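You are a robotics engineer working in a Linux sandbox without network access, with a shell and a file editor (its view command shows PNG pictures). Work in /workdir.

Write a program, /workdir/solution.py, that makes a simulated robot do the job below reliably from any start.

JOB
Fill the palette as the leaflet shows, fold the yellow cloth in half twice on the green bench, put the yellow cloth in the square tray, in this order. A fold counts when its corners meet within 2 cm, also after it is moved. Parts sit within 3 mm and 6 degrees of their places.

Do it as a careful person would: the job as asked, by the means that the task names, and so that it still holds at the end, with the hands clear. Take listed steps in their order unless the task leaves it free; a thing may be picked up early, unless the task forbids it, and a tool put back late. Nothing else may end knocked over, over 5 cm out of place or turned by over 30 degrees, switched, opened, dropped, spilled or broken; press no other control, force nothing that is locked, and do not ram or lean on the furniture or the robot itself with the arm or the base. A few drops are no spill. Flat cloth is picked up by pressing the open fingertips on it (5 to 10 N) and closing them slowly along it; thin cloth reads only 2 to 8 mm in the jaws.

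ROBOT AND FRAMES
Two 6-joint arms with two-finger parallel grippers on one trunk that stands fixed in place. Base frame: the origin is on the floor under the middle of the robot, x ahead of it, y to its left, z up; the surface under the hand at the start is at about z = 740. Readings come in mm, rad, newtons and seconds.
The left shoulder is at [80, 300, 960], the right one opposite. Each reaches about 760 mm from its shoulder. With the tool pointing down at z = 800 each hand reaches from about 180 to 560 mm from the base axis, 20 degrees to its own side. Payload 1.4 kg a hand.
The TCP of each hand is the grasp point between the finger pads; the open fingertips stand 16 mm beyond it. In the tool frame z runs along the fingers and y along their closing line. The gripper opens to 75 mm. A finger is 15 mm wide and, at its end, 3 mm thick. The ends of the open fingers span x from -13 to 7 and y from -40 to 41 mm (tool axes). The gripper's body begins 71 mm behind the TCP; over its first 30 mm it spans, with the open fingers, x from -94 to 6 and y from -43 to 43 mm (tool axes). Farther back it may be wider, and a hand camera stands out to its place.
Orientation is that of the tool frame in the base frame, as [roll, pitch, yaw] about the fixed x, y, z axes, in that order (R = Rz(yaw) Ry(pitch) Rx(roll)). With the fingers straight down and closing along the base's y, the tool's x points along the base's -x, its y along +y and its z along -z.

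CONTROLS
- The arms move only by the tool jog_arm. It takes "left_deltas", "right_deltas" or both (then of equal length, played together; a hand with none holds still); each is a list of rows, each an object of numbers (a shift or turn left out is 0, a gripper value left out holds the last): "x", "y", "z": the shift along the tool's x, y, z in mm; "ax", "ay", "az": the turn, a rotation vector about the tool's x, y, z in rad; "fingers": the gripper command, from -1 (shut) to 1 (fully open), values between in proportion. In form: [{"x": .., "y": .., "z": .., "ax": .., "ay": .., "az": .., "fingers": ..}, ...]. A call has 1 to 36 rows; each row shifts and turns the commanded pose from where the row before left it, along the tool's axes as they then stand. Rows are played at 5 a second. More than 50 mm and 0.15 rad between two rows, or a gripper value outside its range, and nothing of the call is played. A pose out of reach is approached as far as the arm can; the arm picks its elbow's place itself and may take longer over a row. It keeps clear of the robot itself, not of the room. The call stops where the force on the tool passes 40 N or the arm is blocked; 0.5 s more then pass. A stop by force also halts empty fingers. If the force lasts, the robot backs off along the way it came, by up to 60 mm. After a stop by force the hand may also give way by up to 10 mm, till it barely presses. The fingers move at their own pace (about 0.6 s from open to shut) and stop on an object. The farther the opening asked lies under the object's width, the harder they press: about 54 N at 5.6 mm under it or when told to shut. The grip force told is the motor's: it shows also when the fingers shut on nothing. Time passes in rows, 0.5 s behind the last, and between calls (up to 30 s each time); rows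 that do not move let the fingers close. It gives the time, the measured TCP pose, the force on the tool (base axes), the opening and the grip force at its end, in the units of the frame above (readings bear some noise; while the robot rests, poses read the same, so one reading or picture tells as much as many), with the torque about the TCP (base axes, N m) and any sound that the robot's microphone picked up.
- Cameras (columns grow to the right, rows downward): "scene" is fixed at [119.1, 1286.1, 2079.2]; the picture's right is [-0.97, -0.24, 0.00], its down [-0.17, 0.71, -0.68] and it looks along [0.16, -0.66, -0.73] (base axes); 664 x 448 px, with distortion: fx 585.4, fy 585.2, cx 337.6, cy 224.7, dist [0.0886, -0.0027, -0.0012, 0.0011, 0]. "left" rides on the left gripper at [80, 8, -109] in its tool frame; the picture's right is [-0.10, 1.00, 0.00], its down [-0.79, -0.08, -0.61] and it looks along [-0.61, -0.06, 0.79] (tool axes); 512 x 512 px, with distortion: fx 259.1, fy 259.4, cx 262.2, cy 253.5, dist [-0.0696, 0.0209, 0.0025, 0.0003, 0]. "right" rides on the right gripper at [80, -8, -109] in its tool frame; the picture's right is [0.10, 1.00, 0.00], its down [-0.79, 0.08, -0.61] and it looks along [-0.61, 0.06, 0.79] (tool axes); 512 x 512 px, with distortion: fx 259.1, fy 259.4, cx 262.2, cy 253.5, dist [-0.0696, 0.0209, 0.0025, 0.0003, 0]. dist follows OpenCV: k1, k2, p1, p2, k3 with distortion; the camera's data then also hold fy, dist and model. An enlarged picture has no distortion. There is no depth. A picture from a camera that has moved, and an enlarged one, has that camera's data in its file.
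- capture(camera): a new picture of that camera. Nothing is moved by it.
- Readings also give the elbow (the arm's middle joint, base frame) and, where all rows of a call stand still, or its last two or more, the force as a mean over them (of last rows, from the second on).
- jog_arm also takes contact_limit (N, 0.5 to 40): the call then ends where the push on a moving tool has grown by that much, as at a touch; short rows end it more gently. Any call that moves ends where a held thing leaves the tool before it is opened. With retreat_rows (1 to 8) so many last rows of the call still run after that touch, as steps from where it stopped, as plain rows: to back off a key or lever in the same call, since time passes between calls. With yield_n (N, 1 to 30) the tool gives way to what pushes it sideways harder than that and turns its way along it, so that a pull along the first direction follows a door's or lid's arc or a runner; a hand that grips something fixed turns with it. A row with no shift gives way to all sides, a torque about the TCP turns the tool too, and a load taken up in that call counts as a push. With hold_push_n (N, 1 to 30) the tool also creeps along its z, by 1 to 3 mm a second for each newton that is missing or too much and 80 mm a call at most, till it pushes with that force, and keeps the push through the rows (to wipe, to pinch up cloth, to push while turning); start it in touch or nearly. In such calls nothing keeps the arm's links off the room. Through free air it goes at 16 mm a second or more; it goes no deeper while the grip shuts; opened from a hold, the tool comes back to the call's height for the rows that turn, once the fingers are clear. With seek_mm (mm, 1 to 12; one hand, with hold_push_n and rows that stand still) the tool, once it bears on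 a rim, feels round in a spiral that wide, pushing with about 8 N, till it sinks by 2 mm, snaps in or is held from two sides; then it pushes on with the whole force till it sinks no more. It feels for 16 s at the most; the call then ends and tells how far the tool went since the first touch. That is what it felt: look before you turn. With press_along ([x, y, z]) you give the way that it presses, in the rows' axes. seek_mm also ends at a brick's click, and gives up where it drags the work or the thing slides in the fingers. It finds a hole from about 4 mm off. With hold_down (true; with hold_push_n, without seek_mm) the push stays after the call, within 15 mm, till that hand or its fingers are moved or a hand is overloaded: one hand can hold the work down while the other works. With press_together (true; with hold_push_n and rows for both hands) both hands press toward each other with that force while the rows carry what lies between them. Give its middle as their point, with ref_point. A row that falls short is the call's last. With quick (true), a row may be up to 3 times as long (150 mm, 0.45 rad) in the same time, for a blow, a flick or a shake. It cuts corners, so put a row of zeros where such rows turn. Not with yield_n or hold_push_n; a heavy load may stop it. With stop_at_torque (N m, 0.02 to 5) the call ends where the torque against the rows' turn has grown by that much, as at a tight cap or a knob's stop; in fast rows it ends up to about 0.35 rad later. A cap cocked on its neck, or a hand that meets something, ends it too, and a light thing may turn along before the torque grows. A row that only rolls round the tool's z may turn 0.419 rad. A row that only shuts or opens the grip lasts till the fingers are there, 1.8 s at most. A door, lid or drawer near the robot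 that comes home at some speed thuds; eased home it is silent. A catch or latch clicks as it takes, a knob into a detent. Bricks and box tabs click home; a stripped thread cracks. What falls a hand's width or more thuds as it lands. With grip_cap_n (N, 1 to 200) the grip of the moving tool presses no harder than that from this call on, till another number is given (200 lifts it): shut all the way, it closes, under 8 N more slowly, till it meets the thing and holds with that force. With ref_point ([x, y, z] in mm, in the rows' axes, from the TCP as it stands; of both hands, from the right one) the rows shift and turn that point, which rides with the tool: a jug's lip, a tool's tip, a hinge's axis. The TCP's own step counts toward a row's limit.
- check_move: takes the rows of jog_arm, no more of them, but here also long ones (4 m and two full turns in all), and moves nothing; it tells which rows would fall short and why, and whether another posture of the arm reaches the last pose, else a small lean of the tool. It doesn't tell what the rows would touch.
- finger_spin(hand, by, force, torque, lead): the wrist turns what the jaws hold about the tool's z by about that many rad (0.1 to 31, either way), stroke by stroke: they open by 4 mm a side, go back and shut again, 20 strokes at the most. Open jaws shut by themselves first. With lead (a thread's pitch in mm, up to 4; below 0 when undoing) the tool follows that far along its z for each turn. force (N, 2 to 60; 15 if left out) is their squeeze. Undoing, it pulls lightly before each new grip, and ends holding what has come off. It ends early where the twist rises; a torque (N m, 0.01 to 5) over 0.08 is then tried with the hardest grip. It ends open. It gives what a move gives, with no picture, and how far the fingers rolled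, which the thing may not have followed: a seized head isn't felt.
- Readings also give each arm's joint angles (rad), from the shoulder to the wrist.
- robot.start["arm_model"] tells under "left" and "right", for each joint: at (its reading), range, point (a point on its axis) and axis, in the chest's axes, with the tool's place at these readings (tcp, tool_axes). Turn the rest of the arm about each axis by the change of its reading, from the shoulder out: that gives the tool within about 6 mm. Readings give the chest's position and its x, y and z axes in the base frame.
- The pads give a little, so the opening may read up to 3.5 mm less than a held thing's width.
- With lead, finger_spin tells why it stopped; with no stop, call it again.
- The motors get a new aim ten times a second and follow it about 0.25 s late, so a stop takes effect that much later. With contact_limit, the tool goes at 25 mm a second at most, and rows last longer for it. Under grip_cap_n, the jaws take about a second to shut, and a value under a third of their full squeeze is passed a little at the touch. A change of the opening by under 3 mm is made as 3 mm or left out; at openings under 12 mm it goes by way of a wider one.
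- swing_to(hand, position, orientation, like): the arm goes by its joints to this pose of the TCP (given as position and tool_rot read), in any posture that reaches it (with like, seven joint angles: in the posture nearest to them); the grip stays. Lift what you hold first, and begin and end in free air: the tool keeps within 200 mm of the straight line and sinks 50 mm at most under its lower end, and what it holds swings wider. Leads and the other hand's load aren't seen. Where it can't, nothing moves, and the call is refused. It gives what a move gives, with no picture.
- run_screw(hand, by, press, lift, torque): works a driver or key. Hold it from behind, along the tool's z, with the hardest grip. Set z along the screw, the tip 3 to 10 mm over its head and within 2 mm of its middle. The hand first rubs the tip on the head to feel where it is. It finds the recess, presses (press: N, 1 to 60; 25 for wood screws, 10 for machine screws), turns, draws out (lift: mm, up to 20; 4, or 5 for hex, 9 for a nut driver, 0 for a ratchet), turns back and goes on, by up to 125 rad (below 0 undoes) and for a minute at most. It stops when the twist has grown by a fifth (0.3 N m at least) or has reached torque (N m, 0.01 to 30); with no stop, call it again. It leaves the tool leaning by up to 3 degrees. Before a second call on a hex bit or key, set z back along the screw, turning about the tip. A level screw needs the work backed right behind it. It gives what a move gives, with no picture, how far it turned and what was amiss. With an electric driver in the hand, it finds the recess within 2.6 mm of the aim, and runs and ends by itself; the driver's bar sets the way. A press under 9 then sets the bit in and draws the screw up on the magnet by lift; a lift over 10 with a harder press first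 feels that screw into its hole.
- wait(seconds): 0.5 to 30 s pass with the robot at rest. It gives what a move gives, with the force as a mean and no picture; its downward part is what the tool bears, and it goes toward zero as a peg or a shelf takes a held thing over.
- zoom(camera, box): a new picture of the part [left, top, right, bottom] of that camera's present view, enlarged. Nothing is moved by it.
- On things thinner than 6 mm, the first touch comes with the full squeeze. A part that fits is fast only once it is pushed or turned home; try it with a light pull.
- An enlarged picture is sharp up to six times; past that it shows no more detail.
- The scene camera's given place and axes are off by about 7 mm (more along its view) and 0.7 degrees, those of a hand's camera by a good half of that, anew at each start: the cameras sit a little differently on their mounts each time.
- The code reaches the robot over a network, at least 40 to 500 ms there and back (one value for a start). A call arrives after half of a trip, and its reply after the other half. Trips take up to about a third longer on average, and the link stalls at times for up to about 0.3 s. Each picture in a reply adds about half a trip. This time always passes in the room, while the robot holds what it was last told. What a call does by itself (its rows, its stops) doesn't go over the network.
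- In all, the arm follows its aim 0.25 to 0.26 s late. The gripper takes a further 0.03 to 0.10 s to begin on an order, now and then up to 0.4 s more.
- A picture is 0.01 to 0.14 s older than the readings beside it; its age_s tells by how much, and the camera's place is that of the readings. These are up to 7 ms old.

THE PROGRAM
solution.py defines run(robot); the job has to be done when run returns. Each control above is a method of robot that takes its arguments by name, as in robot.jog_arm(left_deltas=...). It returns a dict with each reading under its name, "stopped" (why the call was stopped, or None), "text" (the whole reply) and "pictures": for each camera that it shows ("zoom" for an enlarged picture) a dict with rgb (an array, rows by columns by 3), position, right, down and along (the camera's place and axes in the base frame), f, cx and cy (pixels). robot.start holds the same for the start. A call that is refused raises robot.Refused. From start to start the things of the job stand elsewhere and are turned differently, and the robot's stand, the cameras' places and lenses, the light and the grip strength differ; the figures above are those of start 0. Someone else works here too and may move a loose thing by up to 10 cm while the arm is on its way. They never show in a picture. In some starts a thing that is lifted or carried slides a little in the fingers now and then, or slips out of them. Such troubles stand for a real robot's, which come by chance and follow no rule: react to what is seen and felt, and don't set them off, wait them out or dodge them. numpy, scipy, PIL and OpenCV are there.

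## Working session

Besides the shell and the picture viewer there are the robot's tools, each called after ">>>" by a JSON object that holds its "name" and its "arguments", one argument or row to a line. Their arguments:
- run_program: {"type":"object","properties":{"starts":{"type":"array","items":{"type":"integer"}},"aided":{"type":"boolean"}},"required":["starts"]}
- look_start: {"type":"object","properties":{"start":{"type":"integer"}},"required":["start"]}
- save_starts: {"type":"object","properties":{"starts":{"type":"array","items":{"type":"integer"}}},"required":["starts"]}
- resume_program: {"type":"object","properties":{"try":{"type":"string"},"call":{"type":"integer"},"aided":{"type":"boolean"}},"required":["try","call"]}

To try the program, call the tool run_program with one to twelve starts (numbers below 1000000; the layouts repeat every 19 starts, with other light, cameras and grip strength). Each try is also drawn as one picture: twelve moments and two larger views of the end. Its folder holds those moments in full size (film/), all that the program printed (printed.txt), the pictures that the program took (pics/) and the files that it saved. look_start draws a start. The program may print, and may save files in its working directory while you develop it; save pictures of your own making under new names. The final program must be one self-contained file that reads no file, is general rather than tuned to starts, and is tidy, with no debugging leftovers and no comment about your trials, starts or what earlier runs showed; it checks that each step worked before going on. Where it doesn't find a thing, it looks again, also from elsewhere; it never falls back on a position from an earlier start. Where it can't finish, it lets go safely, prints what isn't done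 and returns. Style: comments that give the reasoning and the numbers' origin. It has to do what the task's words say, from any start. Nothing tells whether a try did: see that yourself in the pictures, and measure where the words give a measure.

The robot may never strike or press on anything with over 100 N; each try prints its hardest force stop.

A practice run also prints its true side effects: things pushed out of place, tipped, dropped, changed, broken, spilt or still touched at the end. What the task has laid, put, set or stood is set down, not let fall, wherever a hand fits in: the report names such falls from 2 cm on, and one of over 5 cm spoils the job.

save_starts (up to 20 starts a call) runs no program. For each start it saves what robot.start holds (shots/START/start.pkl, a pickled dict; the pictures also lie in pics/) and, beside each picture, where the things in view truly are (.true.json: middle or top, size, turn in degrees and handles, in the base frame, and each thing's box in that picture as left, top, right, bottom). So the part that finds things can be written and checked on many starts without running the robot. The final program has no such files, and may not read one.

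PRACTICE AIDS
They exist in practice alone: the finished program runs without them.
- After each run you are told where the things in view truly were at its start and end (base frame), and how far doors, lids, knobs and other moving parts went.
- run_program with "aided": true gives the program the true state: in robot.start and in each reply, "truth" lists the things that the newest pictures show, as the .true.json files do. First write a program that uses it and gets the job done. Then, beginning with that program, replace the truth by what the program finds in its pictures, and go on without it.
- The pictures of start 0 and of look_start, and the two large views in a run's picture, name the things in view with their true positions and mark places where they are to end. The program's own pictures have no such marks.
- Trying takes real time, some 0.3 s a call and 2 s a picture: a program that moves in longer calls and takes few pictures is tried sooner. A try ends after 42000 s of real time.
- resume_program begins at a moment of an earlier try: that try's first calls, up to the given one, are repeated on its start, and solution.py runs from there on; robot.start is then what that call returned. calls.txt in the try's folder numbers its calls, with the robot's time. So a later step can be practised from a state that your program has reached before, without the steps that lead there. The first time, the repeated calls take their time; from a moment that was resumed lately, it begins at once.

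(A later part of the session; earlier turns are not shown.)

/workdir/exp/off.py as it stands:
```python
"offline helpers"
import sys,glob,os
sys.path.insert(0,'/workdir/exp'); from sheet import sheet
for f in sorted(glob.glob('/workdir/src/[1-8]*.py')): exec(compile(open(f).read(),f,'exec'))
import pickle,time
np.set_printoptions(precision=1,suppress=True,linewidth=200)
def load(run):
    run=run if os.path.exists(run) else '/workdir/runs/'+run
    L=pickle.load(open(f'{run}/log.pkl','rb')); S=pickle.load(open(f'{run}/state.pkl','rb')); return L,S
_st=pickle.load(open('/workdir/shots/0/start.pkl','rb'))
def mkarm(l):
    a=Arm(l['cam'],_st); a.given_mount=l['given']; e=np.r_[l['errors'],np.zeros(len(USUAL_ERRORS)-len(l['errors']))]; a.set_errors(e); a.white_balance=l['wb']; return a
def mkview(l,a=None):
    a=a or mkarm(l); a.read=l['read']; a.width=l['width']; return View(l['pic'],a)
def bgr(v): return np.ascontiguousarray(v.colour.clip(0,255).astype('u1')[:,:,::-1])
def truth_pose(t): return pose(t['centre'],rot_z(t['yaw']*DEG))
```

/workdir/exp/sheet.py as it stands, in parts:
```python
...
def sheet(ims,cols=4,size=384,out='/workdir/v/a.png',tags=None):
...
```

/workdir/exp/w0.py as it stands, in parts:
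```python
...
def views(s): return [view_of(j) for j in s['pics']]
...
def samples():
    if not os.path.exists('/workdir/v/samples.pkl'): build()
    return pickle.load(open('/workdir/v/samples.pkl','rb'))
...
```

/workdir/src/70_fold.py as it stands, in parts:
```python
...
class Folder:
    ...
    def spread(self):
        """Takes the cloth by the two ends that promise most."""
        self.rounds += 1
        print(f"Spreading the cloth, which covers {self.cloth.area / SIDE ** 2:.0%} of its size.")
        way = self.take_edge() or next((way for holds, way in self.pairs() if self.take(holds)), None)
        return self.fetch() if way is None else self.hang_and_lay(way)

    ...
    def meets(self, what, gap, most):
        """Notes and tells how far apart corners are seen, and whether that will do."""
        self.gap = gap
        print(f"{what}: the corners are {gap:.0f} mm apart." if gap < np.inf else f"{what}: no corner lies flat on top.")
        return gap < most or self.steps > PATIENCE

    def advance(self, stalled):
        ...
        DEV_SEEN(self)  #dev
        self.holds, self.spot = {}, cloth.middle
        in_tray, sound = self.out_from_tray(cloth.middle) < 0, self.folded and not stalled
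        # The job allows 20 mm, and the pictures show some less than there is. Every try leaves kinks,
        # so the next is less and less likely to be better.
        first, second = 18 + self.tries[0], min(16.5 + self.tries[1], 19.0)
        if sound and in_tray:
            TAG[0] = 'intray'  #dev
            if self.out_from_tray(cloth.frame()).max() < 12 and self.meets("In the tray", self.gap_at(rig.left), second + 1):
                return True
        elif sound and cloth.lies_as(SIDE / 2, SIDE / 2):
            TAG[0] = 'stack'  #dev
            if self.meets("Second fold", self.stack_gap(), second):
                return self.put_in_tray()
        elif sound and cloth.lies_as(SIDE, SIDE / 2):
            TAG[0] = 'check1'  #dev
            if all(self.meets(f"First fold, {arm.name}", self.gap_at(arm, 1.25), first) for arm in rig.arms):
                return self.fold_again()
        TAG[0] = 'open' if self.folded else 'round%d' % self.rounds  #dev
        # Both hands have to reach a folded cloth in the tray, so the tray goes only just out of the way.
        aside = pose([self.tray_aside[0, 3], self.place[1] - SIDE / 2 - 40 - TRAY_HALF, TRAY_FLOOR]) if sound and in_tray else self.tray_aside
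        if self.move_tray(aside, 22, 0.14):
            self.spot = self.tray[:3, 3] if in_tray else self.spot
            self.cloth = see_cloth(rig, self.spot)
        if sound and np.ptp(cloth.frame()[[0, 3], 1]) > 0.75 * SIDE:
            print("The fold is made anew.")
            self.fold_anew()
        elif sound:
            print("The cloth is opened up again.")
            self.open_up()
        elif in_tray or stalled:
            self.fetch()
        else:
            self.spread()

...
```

View /workdir/v/a.png

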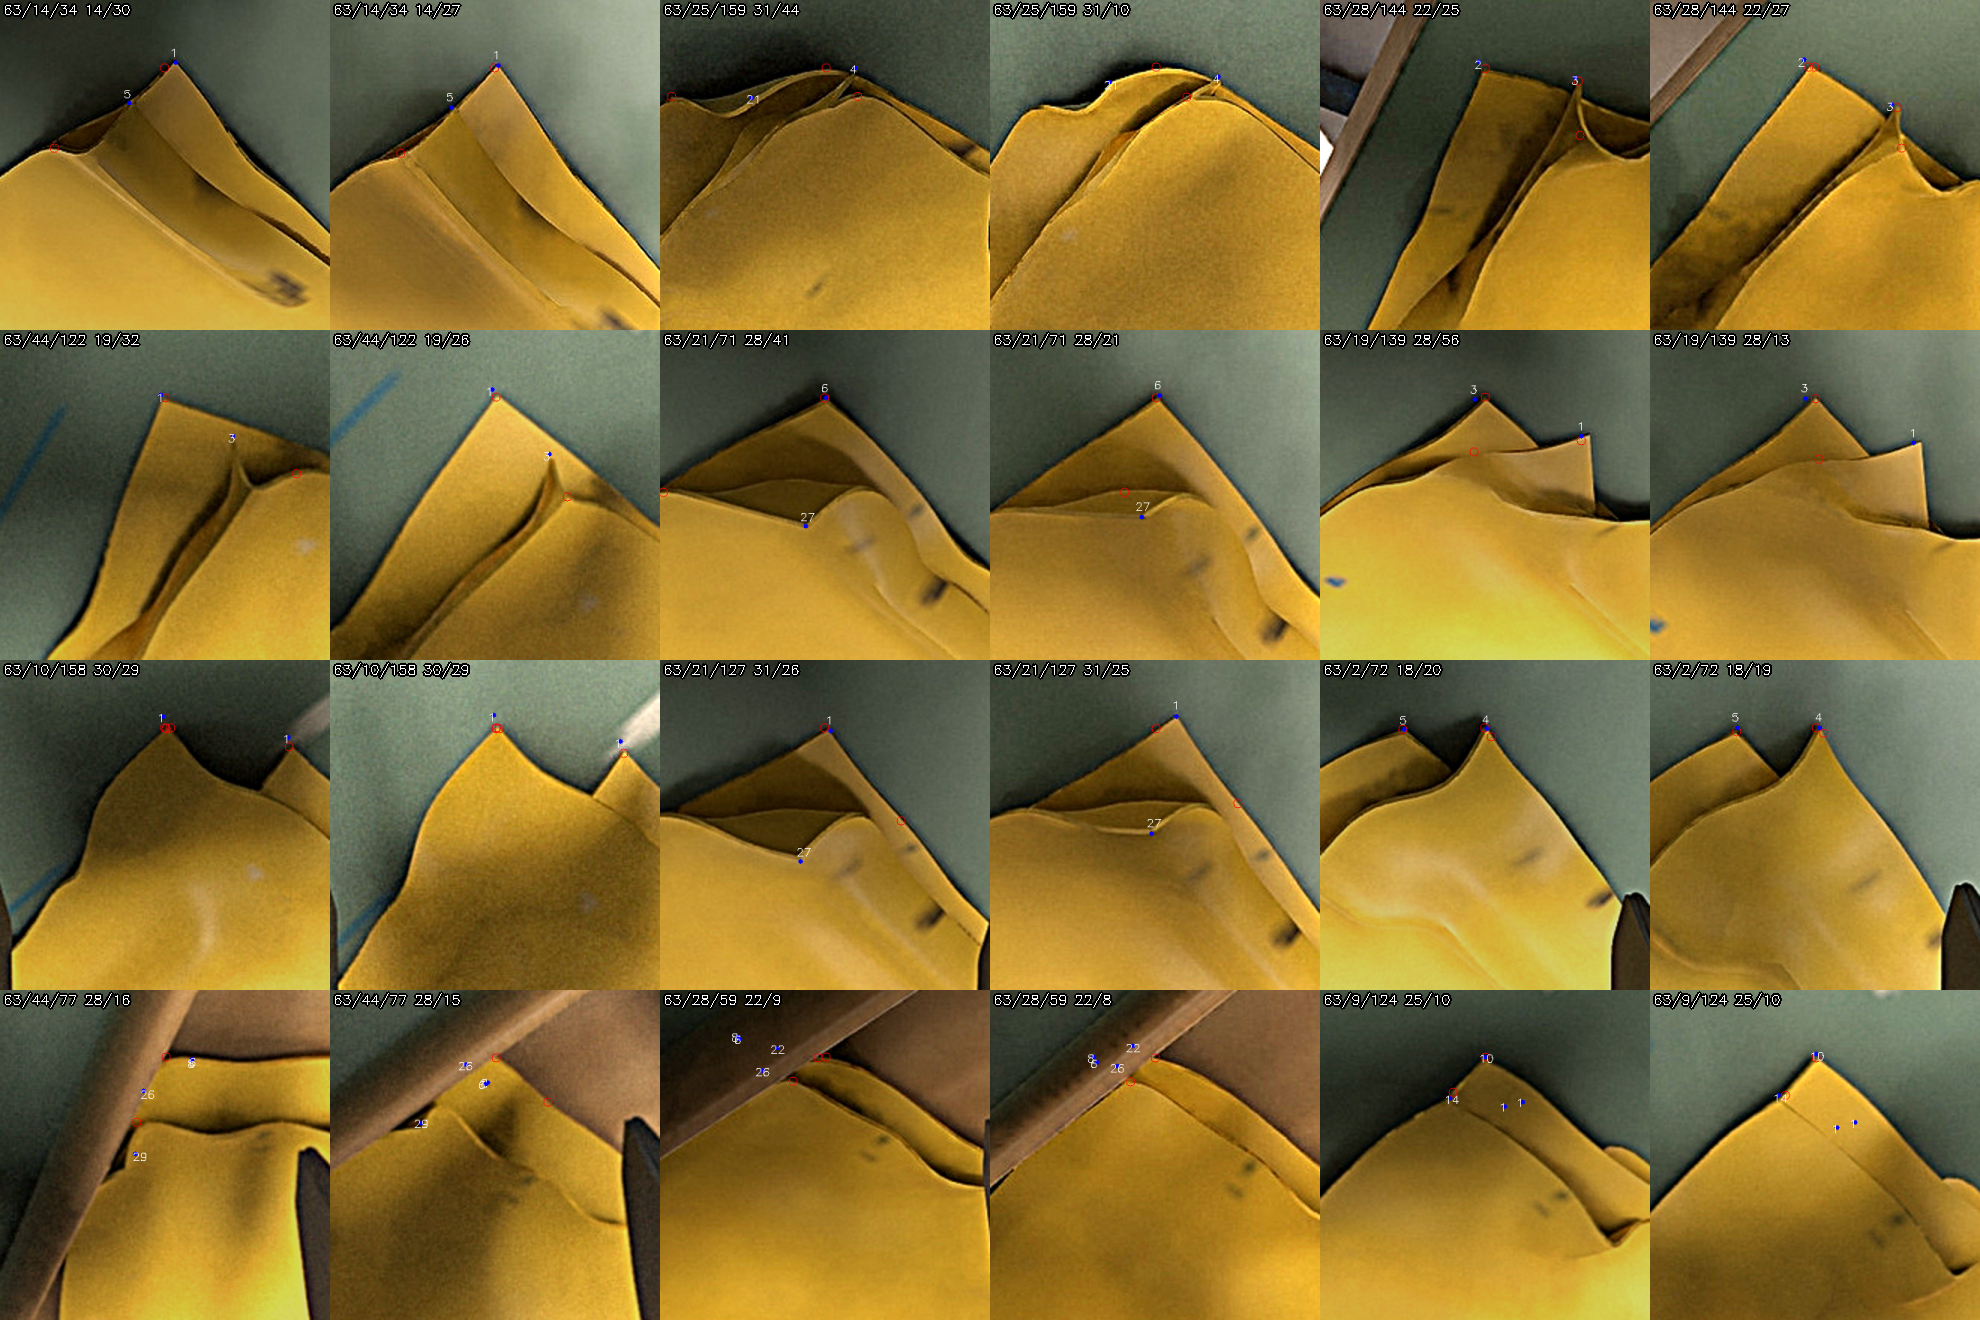

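```bash
cd /workdir && cat > exp/w4.py <<'E'
"in-tray samples of run 061, whole picture"
exec(open('/workdir/exp/w0.py').read())
R=pickle.load(open('/workdir/v/read.pkl','rb')); ims=[];tags=[]
for s in samples():
    if s['kind']=='intray' and s['C'] is None:
        v=views(s)[1]; ims.append(bgr(v)); tags.append('%s %s read %s'%(s['name'],'?' if s['d'] is None else round(s['d']),s['read']))
sheet(ims,7,280,tags=tags)
E
python3 exp/w4.py
```

```text
(no output)
```

View /workdir/v/a.png

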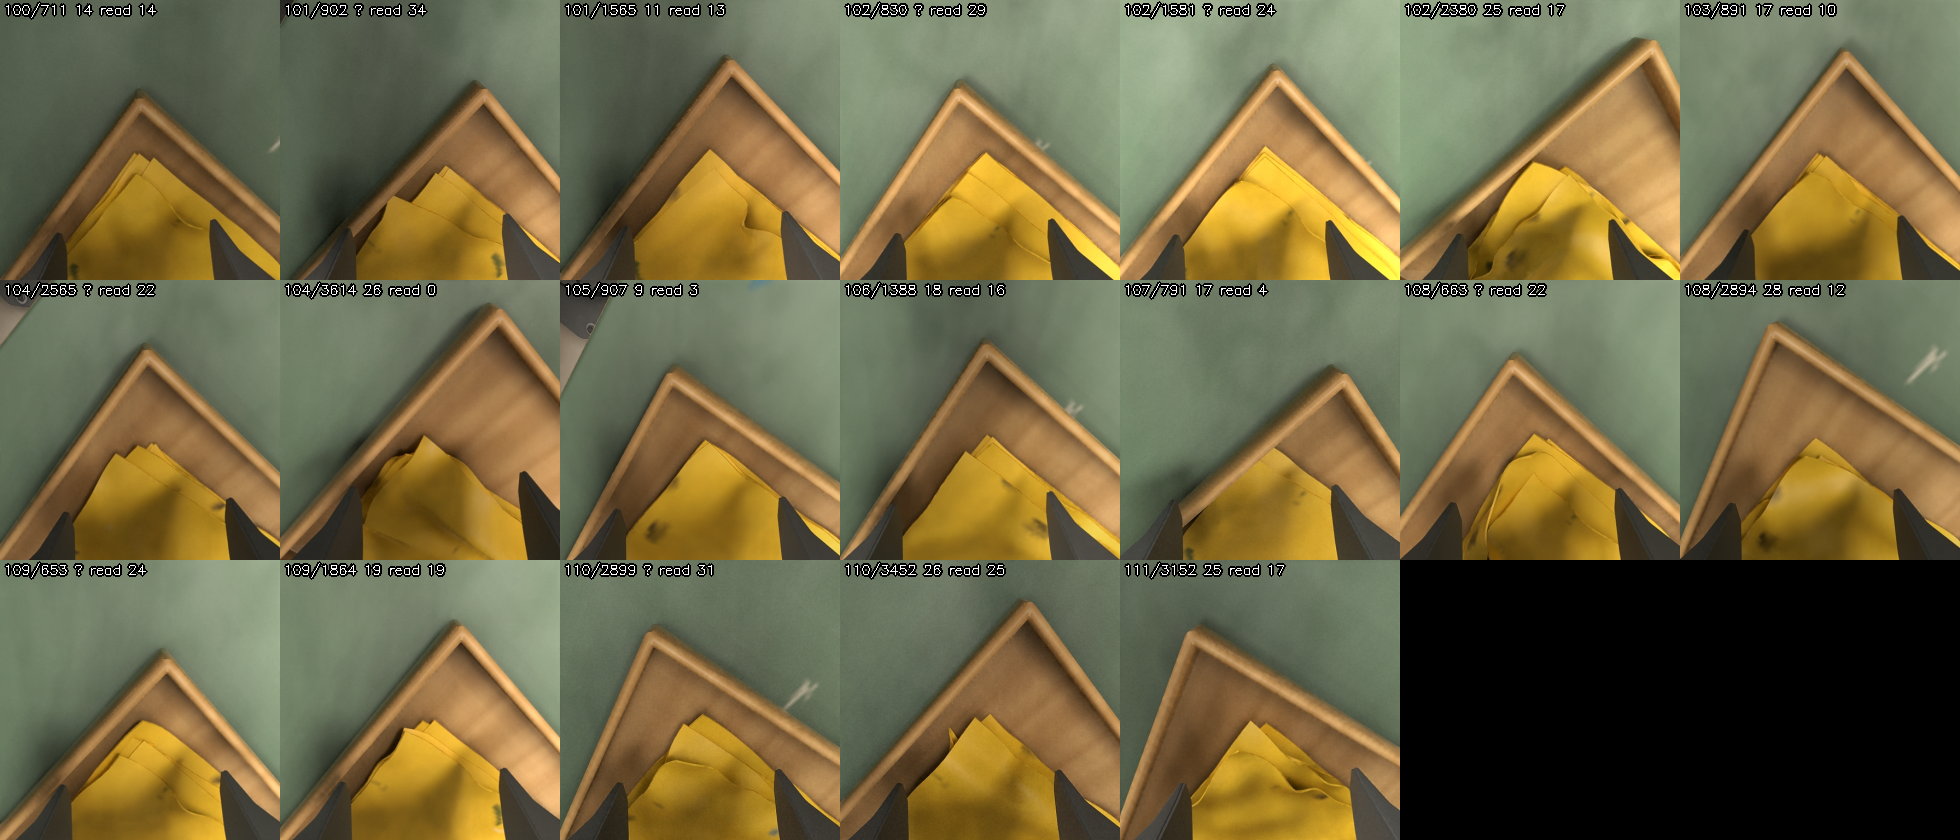

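```bash
cd /workdir && for s in 101 102 104 105 106 108 109 110 111; do echo "== $s"; sed -n '/Spreading/,$p' runs/061_start$s/printed.txt | sed 's/the corners are //g; s/ mm apart.//g; s/First fold, //g; s/Spreading the cloth, which covers /s/; s/ of its size.//; s/The cloth is opened up again./OPEN/; s/Looking again: .*/!/; s/Second fold/F2/; s/In the tray/T/' | tr '\n' ' '; echo; done; sed -n '/def take_top/,/# ---- the second/p' src_061/70_fold.py; for s in 10 14 21 25 28 44; do echo "== $s"; grep -A40 -m1 "TOP left step -1.5.*2[4-9][0-9]" runs/063_start$s/notes.txt | grep -E "area|hang|half|laid|hem|back|TROUBLE" | head -8 | cut -c1-170; done
```

```text
== 101
s27% ! s27% s32% s72% s64% s79% s100% left: 6 right: 12 F2: 14 T: 34 OPEN s82% s71% s81% s83% s93% s78% s81% s100% left: 6 right: 12 F2: 14 T: 13 The job is done. 
== 102
s29% s91% ! s92% s91% s101% left: 7 right: 18 F2: 14 T: 29 OPEN s24% s24% s29% s33% ! s36% s55% s84% s102% left: 5 right: 16 F2: 16 T: 24 OPEN s53% s68% s97% s96% s86% s91% ! s92% s91% s90% ! s87% s87% left: 17 right: 1 F2: 15 T: 17 The job is done. 
== 104
s25% s91% left: 0 right: 7 F2: 26 OPEN s25% s35% s43% s39% s46% s69% s42% s75% s58% ! s58% s81% s99% left: 1 right: 27 OPEN s38% ! s38% s41% s48% s44% s68% s90% s102% s98% s79% s82% s82% s96% left: 12 right: 22 OPEN s39% s91% s104% left: 3 right: 1 F2: 17 T: 22 OPEN s36% s39% ! s39% s44% s40% s32% ! s31% s35% s83% left: 35 OPEN s46% ! s46% s92% ! s92% s88% s91% left: 8 right: 15 F2: 12 T: 0 The job is done. 
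== 105
s25% s74% left: 1 right: 34 OPEN s64% left: 10 right: 13 F2: 2 T: 3 The job is done. 
== 106
s31% s89% left: 10 right: 37 OPEN s76% left: 4 right: 9 F2: 19 OPEN s93% left: 0 right: 2 F2: 18 T: 16 The job is done. 
== 108
s27% s83% left: 9 right: 15 F2: 16 T: 22 OPEN s87% left: 20 OPEN s47% s38% ! s36% s33% s45% s71% s101% left: 1 right: 12 F2: 23 OPEN s97% s98% ! left: 1 right: 6 F2: 28 OPEN s42% s44% s63% s100% left: 7 right: 69 OPEN s86% ! s83% s87% left: 1 right: 18 ! left: 0 right: 42 OPEN s38% s29% s42% s45% s54% s64% s92% s96% left: 15 right: 18 F2: 17 T: 12 The job is done. 
== 109
s29% s88% left: 9 right: 15 F2: 14 T: 24 OPEN s94% left: 7 right: 6 F2: 21 OPEN s55% s102% left: 14 right: 38 OPEN s45% s33% s53% s52% s60% s48% s84% s88% ! s91% s101% left: 0 right: 19 F2: 19 T: 19 The job is done. 
== 110
s39% s91% s92% s88% s86% ! s86% s60% s66% s91% left: 4 right: 23 OPEN s30% s31% s29% s29% ! s31% s24% s47% s57% s46% s59% s69% ! s70% s65% s69% s86% left: 36 OPEN s67% s95% s101% ! s99% left: 22 OPEN s27% s32% s44% s59% s58% s54% s65% s51% s91% s88% s90% left: 13 right: 8 F2: 16 T: 31 OPEN s29% s35% s43% s90% s77% left: 36 right: 4 F2: 8 T: 25 Not done: fold the cloth twice. 
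== 111
s24% s60% s56% s103% left: 16 right: 16 F2: 31 OPEN s48% s47% s77% ! s77% s97% s102% s102% ! s98% s103% ! s98% s102% ! s98% s103% ! s98% s103% ! s102% s87% s79% s69% s69% s76% s66% s75% s57% s61% ! s61% s52% s51% s64% s76% s81% s89% ! s89% s75% s54% s67% s44% s59% s95% s95% s93% s96% ! s93% s92% s101% s89% s102% left: 4 right: 20 F2: 17 T: 17 The job is done. 
    def take_top(self, arm, near, thickest):
        """Pinches the upper layers a little inside the outline, near a place; too many of them are let go again at first."""
        rig, cloth = self.rig, self.cloth
        depth = depth_inside(cloth.mask, cloth.grid.cell)[cloth.mask]
        for inside, opening, force, most in ((40, 46, 9, thickest), (27, 32, 5, thickest), (48, 50, 9, thickest), (34, 40, 8, thickest + 0.6), (44, 50, 10, JAW)):
            site = min(cloth.points[depth > min(inside, depth.max() - 5)], key=lambda point: norm(point - near))
            site = at_height(site, TRAY_FLOOR if self.out_from_tray(site) < 0 else BENCH)
            hold = Hold(End(site, level(-arm.side * 0.9), 0), aside=0)
            grips = self.grips_for({arm: hold})
            if grips is None:
                continue
            rig.move(arm, above(arm, BENCH + 80), above(arm, BENCH + 80, grips[arm]), opening=opening)
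            pinch(rig, arm, grips[arm], opening, force)
            rig.play({arm: [above(arm, BENCH + 35, arm.pose)]}, step=12)
            note('  TOP', arm.name, site, 'w', arm.width, 'lean', round(np.arccos(-grips[arm][2, 2]), 2), round(yaw_of(grips[arm]), 2), 'held', np.round(sorted(apply(inverse(arm.pose), own()), key=norm)).tolist(), 'log', len(LOG) - 1)  #dev
            if 1.2 < arm.width < most:
                self.holds[arm], self.folded = hold, False
                return site
            self.let_go([arm])
        raise Disturbed("the jaws don't catch the cloth")

    def fetch(self):
        """Lifts the cloth out of the tray, or from where two hands can't get at it, and lays it down across its place."""
        rig, place = self.rig, self.place
        arm = rig.left if self.cloth.middle[1] > place[1] - 60 else rig.right
        side = np.array([0, arm.side, 0])
        rig.move(rig.other(arm), above(rig.other(arm)), parked(rig.other(arm)))
        site = self.take_top(arm, self.cloth.frame()[3], JAW)
        stations = ((site, 200), (place - side * 50 - [70, 0, 0], 380), (place - [50, 0, 0], 250), (place + side * 120, 30))
        rig.move(arm, *[leaning(arm, at_height(point, BENCH + up), yaw_of(arm.pose)) for point, up in stations], step=35)
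        self.used, self.missed, self.spot = [], [], place
        self.let_go([arm])
        report('   trailed'); scene_at(self.rig, self.place + [-50, 0, 60], 600)  #dev

    # ---- the first fold

    def sight_hem(self, guesses, reach):
        """The hem's corners ({arm: point}); None if one isn't there."""
        inward = unit(np.subtract(*guesses.values()))
        corners = {arm: self.sight_corner(arm, guess, inward * arm.side, np.cross(inward, UP), reach) for arm, guess in guesses.items()}
        return None if any(corner is None for corner in corners.values()) else corners

    def over_hem(self, corners, half, *stations, step=20):
        """Both hands take their corners through stations (how far these are short of the hem's corners, height over the bench)."""
        left, right = self.rig.arms
        along = heading(corners[left] - corners[right]) - np.pi / 2
        middle = (corners[left] + corners[right]) / 2
        paths = {arm: [self.holding(arm, at_height(middle, hold.floor) + rot_z(along) @ [short + FLAP, arm.side * half - self.offset() + STAGGER, up], along)
                       for short, up in stations] for arm, hold in self.holds.items()}
        self.rig.move_both(paths, step=step)
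        return {arm: path[-1] for arm, path in paths.items()}

    def lay_hem(self, half):
        """Lays the lower half of the hanging cloth away from the robot, and comes back over it; gives the hem's corners or None."""
        arms, hem = self.rig.arms, self.hem
        self.swing(half, hem, 1, (160, 155))
        self.carry(half, (hem + 215, 100), (hem + 185, 112), (hem + 148, 110), step=24)
        report('  back')  #dev
        corners = self.sight_hem({arm: np.array([hem + 5, self.place[1] + arm.side * SIDE / 2, BENCH]) for arm in arms}, 60)
        if corners is None:
            return None
        line = corners[arms[0]] - corners[arms[1]]
        if abs(norm(line) - SIDE) > 18 or abs(line[0]) > 55:
            note('  bad hem', line)  #dev
            return None
        # Cloth doesn't slide on cloth, so the fold has to roll to its place while the upper half is still in the air.
        self.over_hem(corners, half, (60, 98), (40, 74))
        report('  near')  #dev
        return self.sight_hem(corners, 36) or corners

    def let_unroll(self, poses, way):
        """Lets go of borders with the fingers pointing ahead, so that their loops open before their rims touch down."""
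        rig = self.rig
        poses = {arm: arm.within_reach(pitched(T, -way, 0.6)) for arm, T in poses.items()}
        rig.move_both({arm: [T] for arm, T in poses.items()}, step=12)
        rig.settle(poses, 2, 2)
        report('  over'); note('   tips', [tips_of(arm.pose) for arm in rig.arms], 'floor', [round(self.holds[a].floor) for a in rig.arms])  #dev
        # The hind finger stands while the jaws open.
        poses = {arm: arm.within_reach(shifted(T, T[:3, 1] * np.sign(T[:3, 1] @ way) * 18)) for arm, T in poses.items()}
        rig.move_both({arm: [T] for arm, T in poses.items()}, step=18, opening=40)
        poses = {arm: arm.within_reach(shifted(T, -T[:3, 2] * 30)) for arm, T in poses.items()}
        rig.move_both({arm: [T, above(arm, BENCH + 65, T)] for arm, T in poses.items()}, step=15)

    def fold_once(self, half):
        """Lays the lower half of the hanging cloth on the bench and the upper half onto it; tells whether it could."""
        rig = self.rig
        TAG[0] = 'fold1'  #dev
        for _ in range(2):
            corners = self.lay_hem(half)
            if corners:
                break
            self.carry(half, (self.hem + 140, 200), (self.hem + 20, SIDE + 20), step=35)
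            rig.wait(1.0)
        else:
            return False
        way = unit(corners[rig.left] - corners[rig.right])
        far = np.cross(way, UP)
        self.let_unroll(self.over_hem(corners, half, (20, 44), (9, 25), (0, 8), step=14), -far)
        report('DROPPED')  #dev
        self.folded, self.rounds, self.spot = True, 0, at_height([self.hem + 75, self.place[1]], BENCH)
        self.tries[0] += 1
        for arm in rig.arms:
            iron(rig, self.bench, arm, corners[arm] - way * arm.side * 23, -far)
        say('fold1')  #dev
        return True

    # ---- checking a fold, and undoing it

    def gap_at(self, arm, tuck=0.0):
        """How far apart the corners lie that ought to meet at the folded cloth's near corner on a hand's side.

        One picture is taken from outside and one from above. A kink or a stain may pass for a rim in one, so the better counts.
        Where a corner that falls short may be tucked under, its tip lies `tuck` times as far back as it shows.
        """
        rig, gaps = self.rig, []
        way, far = self.cloth.axes()
        corner, outward = self.cloth.frame()[3 if arm is rig.left else 0], unit(way * arm.side - far)
        other = rig.other(arm)
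        rig.move(other, above(other, BENCH + 130, shifted(other.goal, [0, other.side * max(0, 330 - other.side * other.goal[1, 3]), 0])))
        for lean in (0.28, 0.0):
            poses = (above(arm, BENCH + 55, camera_on(arm, hand_down(heading(-outward) + turn, lean), corner, 190, (0, -0.35)))
                     for turn in (0, 0.3, -0.3, 0.6, -0.6, 0.9, -0.9))
            T = next((T for T in poses if self.bench.allows(arm, T, BENCH + 45, 0.04)), None)
            if T is None:
                continue
            rig.move(arm, T, opening=JAW)
            view = rig.look(arm, corner, 170)
            points = stacked_corners(view, corner, outward)
            if points is not None:
                self.top_corner, ray = at_height(points[0], BENCH), unit(points[0] - view.pose[:3, 3])
                across = points - np.outer(points @ ray, ray)  # a picture doesn't tell how far away they are
                gaps.append(max(norm(across[:, None] - across).max(), tuck * np.ptp(points @ far)))
        note('  GAP', arm.name, np.round(gaps), 'log', len(LOG) - 1); DEV_GAP(gaps)  #dev
        return min(gaps, default=np.inf)

    def stack_gap(self):
        """How far apart the four corners lie. A top corner that falls a little short is often curled up, and is stroked out once."""
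        gap = self.gap_at(self.rig.left)
        if 14.5 < gap < 32 and not self.stroked:
            self.stroked = True
            way, far = self.cloth.axes()
            iron(self.rig, self.bench, self.rig.left, self.top_corner, unit(way - far))
            say('stroke')  #dev
            gap = self.gap_at(self.rig.left)
        return gap

    def open_up(self):
        """Undoes the folds: hangs the cloth from its two upper corners, which are neighbours, and lays it out."""
        rig, frame = self.rig, self.cloth.frame()
        left, right = rig.arms
        way, far = self.cloth.axes()
        twice = frame[3, 1] - frame[0, 1] < 0.75 * SIDE
        rig.move(left, above(left), parked(left))
        site = self.take_top(right, frame[3 if twice else 0], ONE_LAYER - 0.2)
        if twice:
            # Turned back along the diagonal, the top corner lays bare the next one. The hand leans away, to make room.
            rig.move(right, *[right.within_reach(on_tips(site + share * (far * 70 - way * 110) + UP * up, hand_down(1.1, lean)))
                              for share, up, lean in ((0.4, 60, 0.45), (1, 60, 0.85))], step=18)
            report('  bared'); scene_at(rig, site + [60, -60, 0], 400)  #dev
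        self.take_top(left, frame[3], ONE_LAYER - 0.2)
        self.lay_out(self.hang(self.place[0] - 100), 1)

    # ---- the second fold, and the tray
== 10
  hang L1 [298, 181, 782] 2-1 [-20, -3, 265] | L4 [319, -103, 777] 3-4 [-42, 13, 285] d [266, 288] top 1072.0 log 164
  half 118 130 [28, 27]
  back L1 [299, 194, 742] 2-1 [127, -18, 107] | L4 [322, -110, 743] 3-4 [109, 20, 119] d [167, 163] top 872.0 log 164
== 14
  hang L1 [290, 202, 1064] 2-1 [0, -4, 7] | L4 [192, 33, 838] 3-4 [92, -124, 198] d [8, 251] top 1071.0 log 40
  half 129 131 [27, 26]
  back L1 [333, 31, 741] 2-1 [107, 171, 120] | L4 [436, -92, 832] 3-4 [5, 290, 35] d [235, 292] top 867.0 log 40
  back L1 [343, 44, 741] 2-1 [100, 159, 118] | L4 [436, -91, 834] 3-4 [8, 290, 31] d [222, 292] top 865.0 log 42
  hang L1 [194, 41, 842] 2-1 [98, 165, 223] | L4 [284, -90, 1036] 3-4 [7, 293, 35] d [294, 295] top 1071.0 log 44
  half 131 168 [27, 26]
  laid L1 [277, 40, 741] 2-1 [9, 164, 44] | L4 [281, -89, 760] 3-4 [6, 290, 31] d [170, 292] top 799.0 log 44
  area 0.46 True [318.5 160.9 318.5 160.9] call 259 log 52 t 334.4 real 854
== 21
  hang L1 [559, 194, 763] 2-1 [-11, 17, 284] | L4 [569, -104, 770] 3-4 [-27, 19, 303] d [285, 305] top 1073.0 log 77
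  half 121 131 [28, 25]
  hang L1 [559, 197, 764] 2-1 [-10, 15, 283] | L4 [567, -104, 767] 3-4 [-25, 17, 303] d [284, 305] top 1070.0 log 77
  half 122 168 [28, 25]
  laid L1 [562, 202, 745] 2-1 [-274, 8, 27] | L4 [565, -107, 744] 3-4 [-265, 23, 48] d [275, 270] top 792.0 log 77
  area 1.01 True [318. 314. 318. 314.] call 497 log 85 t 674.1 real 1706
  hang [[362, 254, 786], [346, 210, 1062], [340, -86, 1062], [324, -43, 757]] d [280 296 301 308 397 438] 0.13 1068.0
  half 127 128 [26, 31]
== 25
== 28
  hang L1 [564, 208, 1021] 2-1 [-20, -2, 27] | L4 [481, 66, 822] 3-4 [61, -148, 241] d [34, 289] top 1065.0 log 152
  half 129 130 [26, 28]
  hang L1 [564, 212, 1015] 2-1 [-19, -4, 26] | L4 [496, 61, 815] 3-4 [46, -149, 244] d [32, 290] top 1060.0 log 152
  half 135 168 [26, 28]
  laid L1 [291, 213, 741] 2-1 [-2, -12, 21] | L4 [325, 69, 742] 3-4 [-35, -159, 40] d [24, 168] top 785.0 log 152
  area 0.48 True [323.9 166.8 323.9 166.8] call 851 log 160 t 1310.3 real 3001
== 44
  hang L1 [510, 40, 845] 2-1 [39, 157, 206] | L4 [535, -103, 1041] 3-4 [0, -2, 9] d [262, 9] top 1069.0 log 128
  half 130 131 [26, 26]
  hang L1 [511, 38, 847] 2-1 [39, 160, 205] | L4 [535, -104, 1041] 3-4 [0, -3, 9] d [263, 9] top 1069.0 log 128
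  half 132 168 [26, 26]
  laid L1 [348, 55, 741] 2-1 [-52, 143, 35] | L4 [273, -105, 769] 3-4 [5, -2, 8] d [156, 10] top 793.0 log 128
  area 0.42 True [314. 144. 314. 144.] call 689 log 136 t 890.6 real 2096
  hang [[350, 195, 987], [322, 191, 905], [359, -106, 901], [335, -95, 949]] d [ 55  87 290 293 299 313] 0.17 1078.0
  half 136 154 [8, 28]
```

```bash
cd /workdir && grep -n -B14 -A6 -m2 "TROUBLE\|  call" runs/063_start14/notes.txt | cut -c1-260 | head -60; grep -h "  call" runs/063_start*/notes.txt | cut -c1-200 | sed 's/call [0-9]* //' | sed 's/[0-9.]\+/N/g' | sort | uniq -c | sort -rn | head -20
```

```text
4-slide to [ 381. -274.  745.] 0.0
5-tray [ 382. -279.  745.] -0.03 true [382.0, -275.0, 755.0] -91.0 log 12
6-SEEN [[409, 143, 741], [489, 73, 741], [540, 74, 741], [497, 280, 742]] d [ 51 106 148 163 207 210] 0.28 794.0
7-  area 0.28 True [260.3 154.7 260.3 154.7] call 53 log 16 t 57.4 real 69
8-     [499.2 282. ] h -6 doubt 0.3 true 3
9-     [405.4 160.4] h 9 doubt 2.2 true 18
10-     [487.8  19. ] h 9 doubt 2.1 true 54
11-     [586.3 170.6] h -0 doubt 2.4 true 107
12-     [551.  242.3] h 33 doubt 5.1 true 66
13-     [512.3 120.6] h -0 doubt 3.6 true 53
14-     [567.2 268.6] h 0 doubt 4.9 true 71
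15-     [544.2  74.4] h -9 doubt 6.2 true 4
16-TAKE [('left', True, 1.5, 3, 4), ('right', False, 1.5, 2, 6)]
17-  sight right False [534.6  75.7 740. ] [-4.2 -5.8  0. ] true [ 5.4 -1.7  1. ] log 16
18:  call 65 jog_arm stopped in row 8 (right hand): the held thing left the tool; the commanded pose is now the measured one [('stopped in row 8 (right hand)', 'the held thing left the tool; the commanded pose is now the measured one')]
19-  pinch right slid [14.7 12.1 -2.4] w 1.9 1.9 lean 0.63 yaw 78 held [ 8.3 -4.2  9.6]
20-  sight left True [499.2 282.  740. ] [-0.3 -1.   0. ] true [-2.2 -2.   2. ] log 17
21-  pinch left slid [-1.  -2.3  1.2] w 3.0 3.0 lean 0.0 yaw -27 held [16.3 -1.2 16.9]
22-  hang [[343, 201, 774], [330, -61, 779], [342, -70, 1059], [352, 205, 1051]] d [262 275 277 280 381 393] 0.1 1080.0
23-  half 130 154 [24, 25]
24-  hang [[347, 205, 775], [344, -55, 779], [342, -70, 1059], [351, 205, 1050]] d [260 275 275 280 376 395] 0.09 1079.0
--
40-  pinch right slid [9.1 4.9 1.6] w 2.3 2.3 lean 0.21 yaw 93 held [22.9  6.2 12.4]
41-  hang [[290, 214, 1058], [280, -79, 1051], [256, -89, 767], [306, 209, 774]] d [284 285 293 302 400 421] 0.13 1066.0
42-  half 130 130 [25, 29]
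43-  back L1 [311, 208, 753] 2-1 [130, 7, 102] | L4 [289, -92, 741] 3-4 [147, 10, 107] d [165, 182] top 863.0 log 24
44-   sight left tip [303.1 200.7 741.5] edges [array([281.7, 159.5, 741.5]), array([337.9, 197.6, 741.5])] true [311. 208. 753.] log 24
45-   sight right tip [289.4 -93.6 741.5] edges [array([285.4, -53.6, 741.5]), array([329.2, -94. , 741.5])] true [289. -92. 741.] log 25
46-  near L1 [311, 208, 753] 2-1 [41, -1, 69] | L4 [284, -94, 741] 3-4 [66, 3, 75] d [80, 100] top 831.0 log 26
47-   sight left tip [308.9 199.9 741.5] edges [array([285.7, 156. , 741.5]), array([344.7, 195. , 741.5])] true [311. 208. 753.] log 26
48-   sight right tip [284.2 -94.3 741.5] edges [array([282.5, -54.7, 741.5]), array([325.3, -95. , 741.5])] true [284. -94. 741.] log 27
49-  over L1 [297, 209, 757] 2-1 [23, -5, 0] | L4 [281, -97, 741] 3-4 [30, 2, 14] d [24, 33] top 768.0 log 28
50-   tips [array([316.7, 183.9, 751.1]), array([316.4, -75. , 749.9])] floor [743, 742]
51-DROPPED L1 [293, 210, 755] 2-1 [-8, -8, 4] | L4 [281, -98, 741] 3-4 [13, -1, 5] d [12, 14] top 762.0 log 28
52-  IRON left 0.069 0.042 down [-0.9  0.4  3.9] slid [-16.1  -0.8   0.8] lean 0.06
53-   swept L1 [305, 215, 751] 2-1 [-4, -1, 4] | L4 [279, -95, 741] 3-4 [13, -1, 4] d [6, 14] top 755.0 log 28
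54:  call 148 jog_arm None [('right hand out of reach, approached as far as the arm can', 'row 6 (row 6: the arm would meet the other arm; short by 4.0 mm and 0.105 rad)')]
55-TROUBLE the hand fell short [('advance', 2651), ('g', 2755), ('spread', 2251), ('hang_and_lay', 2259), ('g', 2755), ('fold_once', 2364), ('iron', 999), ('move', 320), ('move_both', 317)]
56-SEEN L1 [301, 214, 750] 2-1 [-4, -1, 4] | L4 [279, -95, 741] 3-4 [13, -1, 4] d [6, 14] top 755.0 log 32
57-  area 0.53 True [323.2 160.6 323.2 160.6] call 164 log 32 t 216.6 real 532
58-     [452.6 214.2] h -2 doubt 0.2 true 152
59-     [ 438.6 -104.1] h 5 doubt 1.3 true 147
60-     [297.  214.3] h 8 doubt 0.7 true 1
      6   jog_arm stopped in row N (right hand): the held thing left the tool; the commanded pose is now the measured one [('stopped in row N (right hand)', 'the held thing left the tool; the command
      6   jog_arm None [('left hand out of reach, approached as far as the arm can', 'row N (row N: the arm is stretched; short by N mm and N rad)')]
      4   jog_arm stopped in row N (right hand): the held thing left the tool; the commanded pose is now the measured one [('stopped in row N (right hand)', 'the held thing left the tool; the comma
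      3   jog_arm stopped in row N (left hand): the held thing left the tool; the commanded pose is now the measured one [('stopped in row N (left hand)', 'the held thing left the tool; the commanded
      2   jog_arm stopped in row N (right hand): the held thing left the tool; the commanded pose is now the measured one [('stopped in row N (right hand)', 'the held thing left the tool; the commande
      2   jog_arm stopped in row N (left hand): the held thing left the tool; the commanded pose is now the measured one [('stopped in row N (left hand)', 'the held thing left the tool; the command
      2   jog_arm None [('left hand out of reach, approached as far as the arm can', "row N (row N: the arm would meet the robot's body; short by N mm and N rad)")]
      1   jog_arm None [('right hand out of reach, approached as far as the arm can', 'row N (row N: the arm would meet the other arm; short by N mm and N rad)')]
      1   jog_arm None [('left hand out of reach, approached as far as the arm can', "row N (row N: the arm can't take that pose from this posture; short by N mm and N rad)")]
```

```bash
cd /workdir && sed -n 150,364p src/10_base.py; grep -n -B6 -A3 "TROUBLE" runs/063_start44/notes.txt | cut -c1-250 | head -30
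```

```text
        self.offset = errors[15:18] + (self.forward(middle) - self.forward(middle + self.bend(middle)))[:3, 3]
        self.mount = pose(self.given_mount[:3, 3] + errors[9:12], rot(errors[12:15]) @ self.given_mount[:3, :3])

    def bend(self, q):
        """How far the links stand from their motors: a zero error, and a sag that grows with the lever."""
        upper, fore, hand = np.sin(q[1]), np.sin(q[1] + q[2] - 0.24), np.sin(q[1] + q[2] + q[3])
        levers = [0, upper + 0.6 * fore + 0.2 * hand - 0.8, fore + 0.3 * hand - 0.9, hand, 0, 0]
        return self.errors[:6] + np.r_[0, self.errors[6:9], 0, 0] * levers

    def forward(self, q):
        pitch = np.cumsum(q[1:4])
        wrist = (rot_y(pitch[0]) @ UP * UPPER_ARM + rot_y(pitch[1]) @ FOREARM
                 + rot_y(pitch[2]) @ UP * WRIST + [SHOULDER_OUT, 0, 0])
        R = rot_z(q[0]) @ rot_y(pitch[2]) @ rot_x(q[4]) @ rot_z(q[5])
        return pose(self.base + rot_z(q[0]) @ wrist + R @ WRIST_TO_TCP, R)

    def joints(self, T):
        """The elbow-up joint angles of a pose; too far away, they are those of the straight arm."""
        wrist = T[:3, 3] - T[:3, :3] @ WRIST_TO_TCP - self.base
        yaw = heading(wrist)
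        M = rot_z(-yaw) @ T[:3, :3]
        pitch = np.arctan2(M[0, 2], M[2, 2]) % (2 * np.pi)
        out = norm(wrist[:2]) - SHOULDER_OUT - WRIST * np.sin(pitch)
        up = wrist[2] - WRIST * np.cos(pitch)
        fore = norm(FOREARM)
        bow = np.arccos(np.clip((out ** 2 + up ** 2 - UPPER_ARM ** 2 - fore ** 2) / (2 * UPPER_ARM * fore), -1, 1))
        shoulder = np.arctan2(out, up) - np.arctan2(fore * np.sin(bow), UPPER_ARM + fore * np.cos(bow))
        elbow = bow + np.arctan2(-FOREARM[0], FOREARM[2])
        return np.array([yaw, shoulder, elbow, pitch - shoulder - elbow,
                         -np.arcsin(np.clip(M[1, 2], -1, 1)), np.arctan2(M[1, 0], M[1, 1])])

    def true_of(self, read):
        q = self.joints(read)
        return shifted(self.forward(q + self.bend(q)), self.offset)

    def motors_for(self, T):
        q = self.joints(shifted(T, -self.offset))
        return q - self.bend(q - self.bend(q))

    def read_of(self, T):
        return self.forward(self.motors_for(T))

    def slack(self, T):
        """How far (rad) the nearest joint is from its end at a true pose; below 0 it is out of reach."""
        q = self.joints(shifted(T, -self.offset))
        both = np.array([q, q - self.bend(q)])  # the links have their stops, the motors their ranges
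        # Near the straight arm, the elbow turns about three times as fast as the other joints.
        return min((both - JOINT_LOW).min(), (JOINT_HIGH - both).min(), (q[2] - JOINT_LOW[2]) / 3)

    def within_reach(self, T):
        """A waypoint in free air, or the nearest that the joints allow."""
        if self.slack(T) > 0.02:
            return T
        q = self.joints(shifted(T, -self.offset))
        q = np.clip(q, JOINT_LOW + 0.1 + np.maximum(self.bend(q), 0), JOINT_HIGH - 0.1 + np.minimum(self.bend(q), 0))
        return shifted(self.forward(q), self.offset)

    @property
    def pose(self):
        return self.true_of(self.read)

    @property
    def goal(self):
        """The true pose that the present command stands for."""
        return self.true_of(self.aim)

    def between(self, start, q_end, share):
        """A straight line for the TCP, with the turn of a move by joints, which never winds the wrist up."""
        q_start = self.joints(start)
        by_joints = self.forward(q_start + share * (q_end - q_start))
        straight = pose((1 - share) * start[:3, 3] + share * self.forward(q_end)[:3, 3], by_joints[:3, :3])
        for part in np.linspace(1, 0, 11):
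            T = shifted(by_joints, part * (straight[:3, 3] - by_joints[:3, 3]))
            q = self.joints(T)
            if np.all(q > JOINT_LOW) and np.all(q < JOINT_HIGH):
                break
        return T


class Rig:
    """The robot: moves in true poses, and pictures with true camera poses."""

    def __init__(self, robot):
        self.robot = robot
        self.left, self.right = Arm("left", robot.start), Arm("right", robot.start)
        self.arms = (self.left, self.right)
        self.moved = False

    def other(self, arm):
        return self.right if arm is self.left else self.left

    def take(self, reply):
        for arm in self.arms:
            arm.update(reply)
        return reply

    def wait(self, seconds=0.5):
        self.take(self.robot.wait(seconds=seconds))

    def rest(self):
        """Waits till the hands stand still. Once they were seen to swing, one calm reading may be chance."""
        needed = int(self.moved)
        for _ in range(12):
            if needed == 0:
                break
            before = [arm.read for arm in self.arms]
            self.wait()
            gone = max(norm(arm.read[:3, 3] - T[:3, 3]) for arm, T in zip(self.arms, before))
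            needed = needed - 1 if gone < 0.5 else 1 + (gone > 1.5)
        self.moved = False

    def send(self, rows, **options):
        """Plays rows ({arm: list}); gives why they were stopped, or None."""
        self.moved = True
        for first in range(0, len(next(iter(rows.values()))), CALL_ROWS):
            deltas = {arm.name + "_deltas": part[first:first + CALL_ROWS] for arm, part in rows.items()}
            try:
                reply = self.take(self.robot.jog_arm(**deltas, **options))
            except self.robot.Refused as refusal:
                note('TROUBLE refused', refusal)  #dev
                return str(refusal)
            if reply["stopped"] or "out of reach" in reply["text"]:
                return reply["stopped"] or "the hand fell short"
        return None

    def play(self, paths, step=ROW_MM, opening=None, loaded=False, **options):
        """Moves the arms together through true poses ({arm: [poses]}), `step` mm a row at most.

        `opening` holds for the whole move, or is a list with one for each pose. `loaded` tells
        that the hands are meant to end held back by something.
        """
        aims, openings = {arm: [arm.aim] for arm in paths}, []
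        for index, ends in enumerate(zip(*paths.values())):
            if any(arm.slack(T) < 0 for arm, T in zip(paths, ends)):
                raise Disturbed("a pose is out of reach")
            goals = [arm.motors_for(T) for arm, T in zip(paths, ends)]
            count = 1
            while True:
                legs = [[aims[arm][-1]] + [arm.between(aims[arm][-1], q, (i + 1) / count) for i in range(count)]
                        for arm, q in zip(paths, goals)]
                steps = [inverse(a) @ b for leg in legs for a, b in zip(leg, leg[1:])]
                turns = [np.abs(np.diff([arm.joints(T) for T in leg], axis=0)).max() for arm, leg in zip(paths, legs)]
                excess = max(max(norm(d[:3, 3]) / step, norm(rot_vector(d[:3, :3])) / ROW_RAD) for d in steps)
                excess = max(excess, min(max(turns) / ROW_JOINT, 30 / count)) / (3 if options.get("quick") else 1)
                if excess <= 1:
                    break
                count = int(np.ceil(count * excess))
            for arm, leg in zip(paths, legs):
                aims[arm] += leg[1:]
            openings += [opening[index] if np.ndim(opening) else opening] * count
        rows = {arm: [] for arm in aims}
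        for arm, chain in aims.items():
            for a, b, width in zip(chain, chain[1:], openings):
                arm.opening, d = arm.opening if width is None else width, inverse(a) @ b
                rows[arm].append(row(d[:3, 3], rot_vector(d[:3, :3]), arm.opening))
        stopped = self.send(rows, **options)
        for arm, chain in aims.items():
            # The robot doesn't tell its command, and shifts it at stops and after pressing. In free
            # air the tool rests within 5 mm of it, so the readings draw the belief back.
            miss = inverse(chain[-1]) @ arm.read
            share = 1.0 if stopped else 0.0 if loaded else 1.0 if norm(miss[:3, 3]) > 7 else 0.4
            arm.aim = chain[-1] @ pose(share * miss[:3, 3], rot(share * rot_vector(miss[:3, :3])))
        return stopped

    def move_both(self, paths, **options):
        stopped = self.play(paths, **options)
        if stopped:
            raise Disturbed(stopped)

    def move(self, arm, *path, **options):
        self.move_both({arm: list(path)}, **options)

    def settle(self, goals, within=1.5, tries=4):
        """Takes out what the joints' friction leaves between the hands and their poses ({arm: pose})."""
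        for _ in range(tries):
            off = {arm: [T] for arm, T in goals.items() if norm(T[:3, 3] - arm.pose[:3, 3]) > within}
            if not off:
                return
            for arm in off:
                arm.aim = arm.read
            self.move_both(off)

    def fingers(self, arms, opening, rows=1, **options):
        """Brings the jaws to an opening, evenly over so many rows."""
        steps = {arm: [{"fingers": finger_command(w)} for w in np.linspace(arm.opening, opening, rows + 1)[1:]] for arm in arms}
        for arm in arms:
            arm.opening = opening
        return self.send(steps, **options)

    def look(self, arm, point=None, span=None):
        """A picture of a hand's camera; with a point, enlarged so that it is `span` mm wide there."""
        self.rest()  # a picture is older than the pose that comes with it
        if point is None:
            picture = self.robot.capture(camera=arm.name)["pictures"][arm.name]
        else:
            local = apply(inverse(arm.pose @ arm.mount), point)
            half = np.clip(span / 2 * arm.lens.focal[0] / norm(local), 43, 255)
            middle = np.clip(arm.lens.pixels(local), half, 512 - half)
            box = [int(v) for v in (*(middle - half), *(middle + half))]
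            picture = self.robot.zoom(camera=arm.name, box=box)["pictures"]["zoom"]
        arm.read = camera_pose(picture) @ inverse(arm.given_mount)
        return View(picture, arm)


def finger_command(opening):
    return float(np.clip(2 * opening / JAW - 1, -1, 1))


def row(shift, turn, opening):
    return dict(zip(("x", "y", "z", "ax", "ay", "az", "fingers"), map(float, [*shift, *turn, finger_command(opening)])))


def camera_pose(picture):
    axes = np.column_stack([picture["right"], picture["down"], picture["along"]])
    return pose(picture["position"], Rotation.from_matrix(axes).as_matrix())
66-     [289.6 197.5] h -8 doubt 0.7 true 2
67-     [446.8 -79. ] h -3 doubt 67.3 true 156
68-  GAP left [11.  6.] log 40
69-   true L1 [289, 196, 741] 2-1 [-2, -7, 1] | L4 [291, -117, 741] 3-4 [2, 14, 2] d [7, 14] top 757.0 log 41
70-  GAP right [20. 14.] log 42
71-   true L1 [289, 196, 741] 2-1 [-2, -7, 1] | L4 [291, -117, 741] 3-4 [2, 14, 2] d [7, 14] top 757.0 log 43
72:TROUBLE the cloth isn't where it was [('advance', 2635), ('g', 2755), ('fold_again', 2525), ('plough', 2485)]
73-SEEN L1 [289, 196, 741] 2-1 [-2, -7, 1] | L4 [291, -117, 741] 3-4 [2, 14, 2] d [7, 14] top 757.0 log 48
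74-  area 0.51 True [320. 158. 320. 158.] call 251 log 48 t 332.1 real 754
75-     [ 290.9 -119.1] h -1 doubt 0.1 true 2
```

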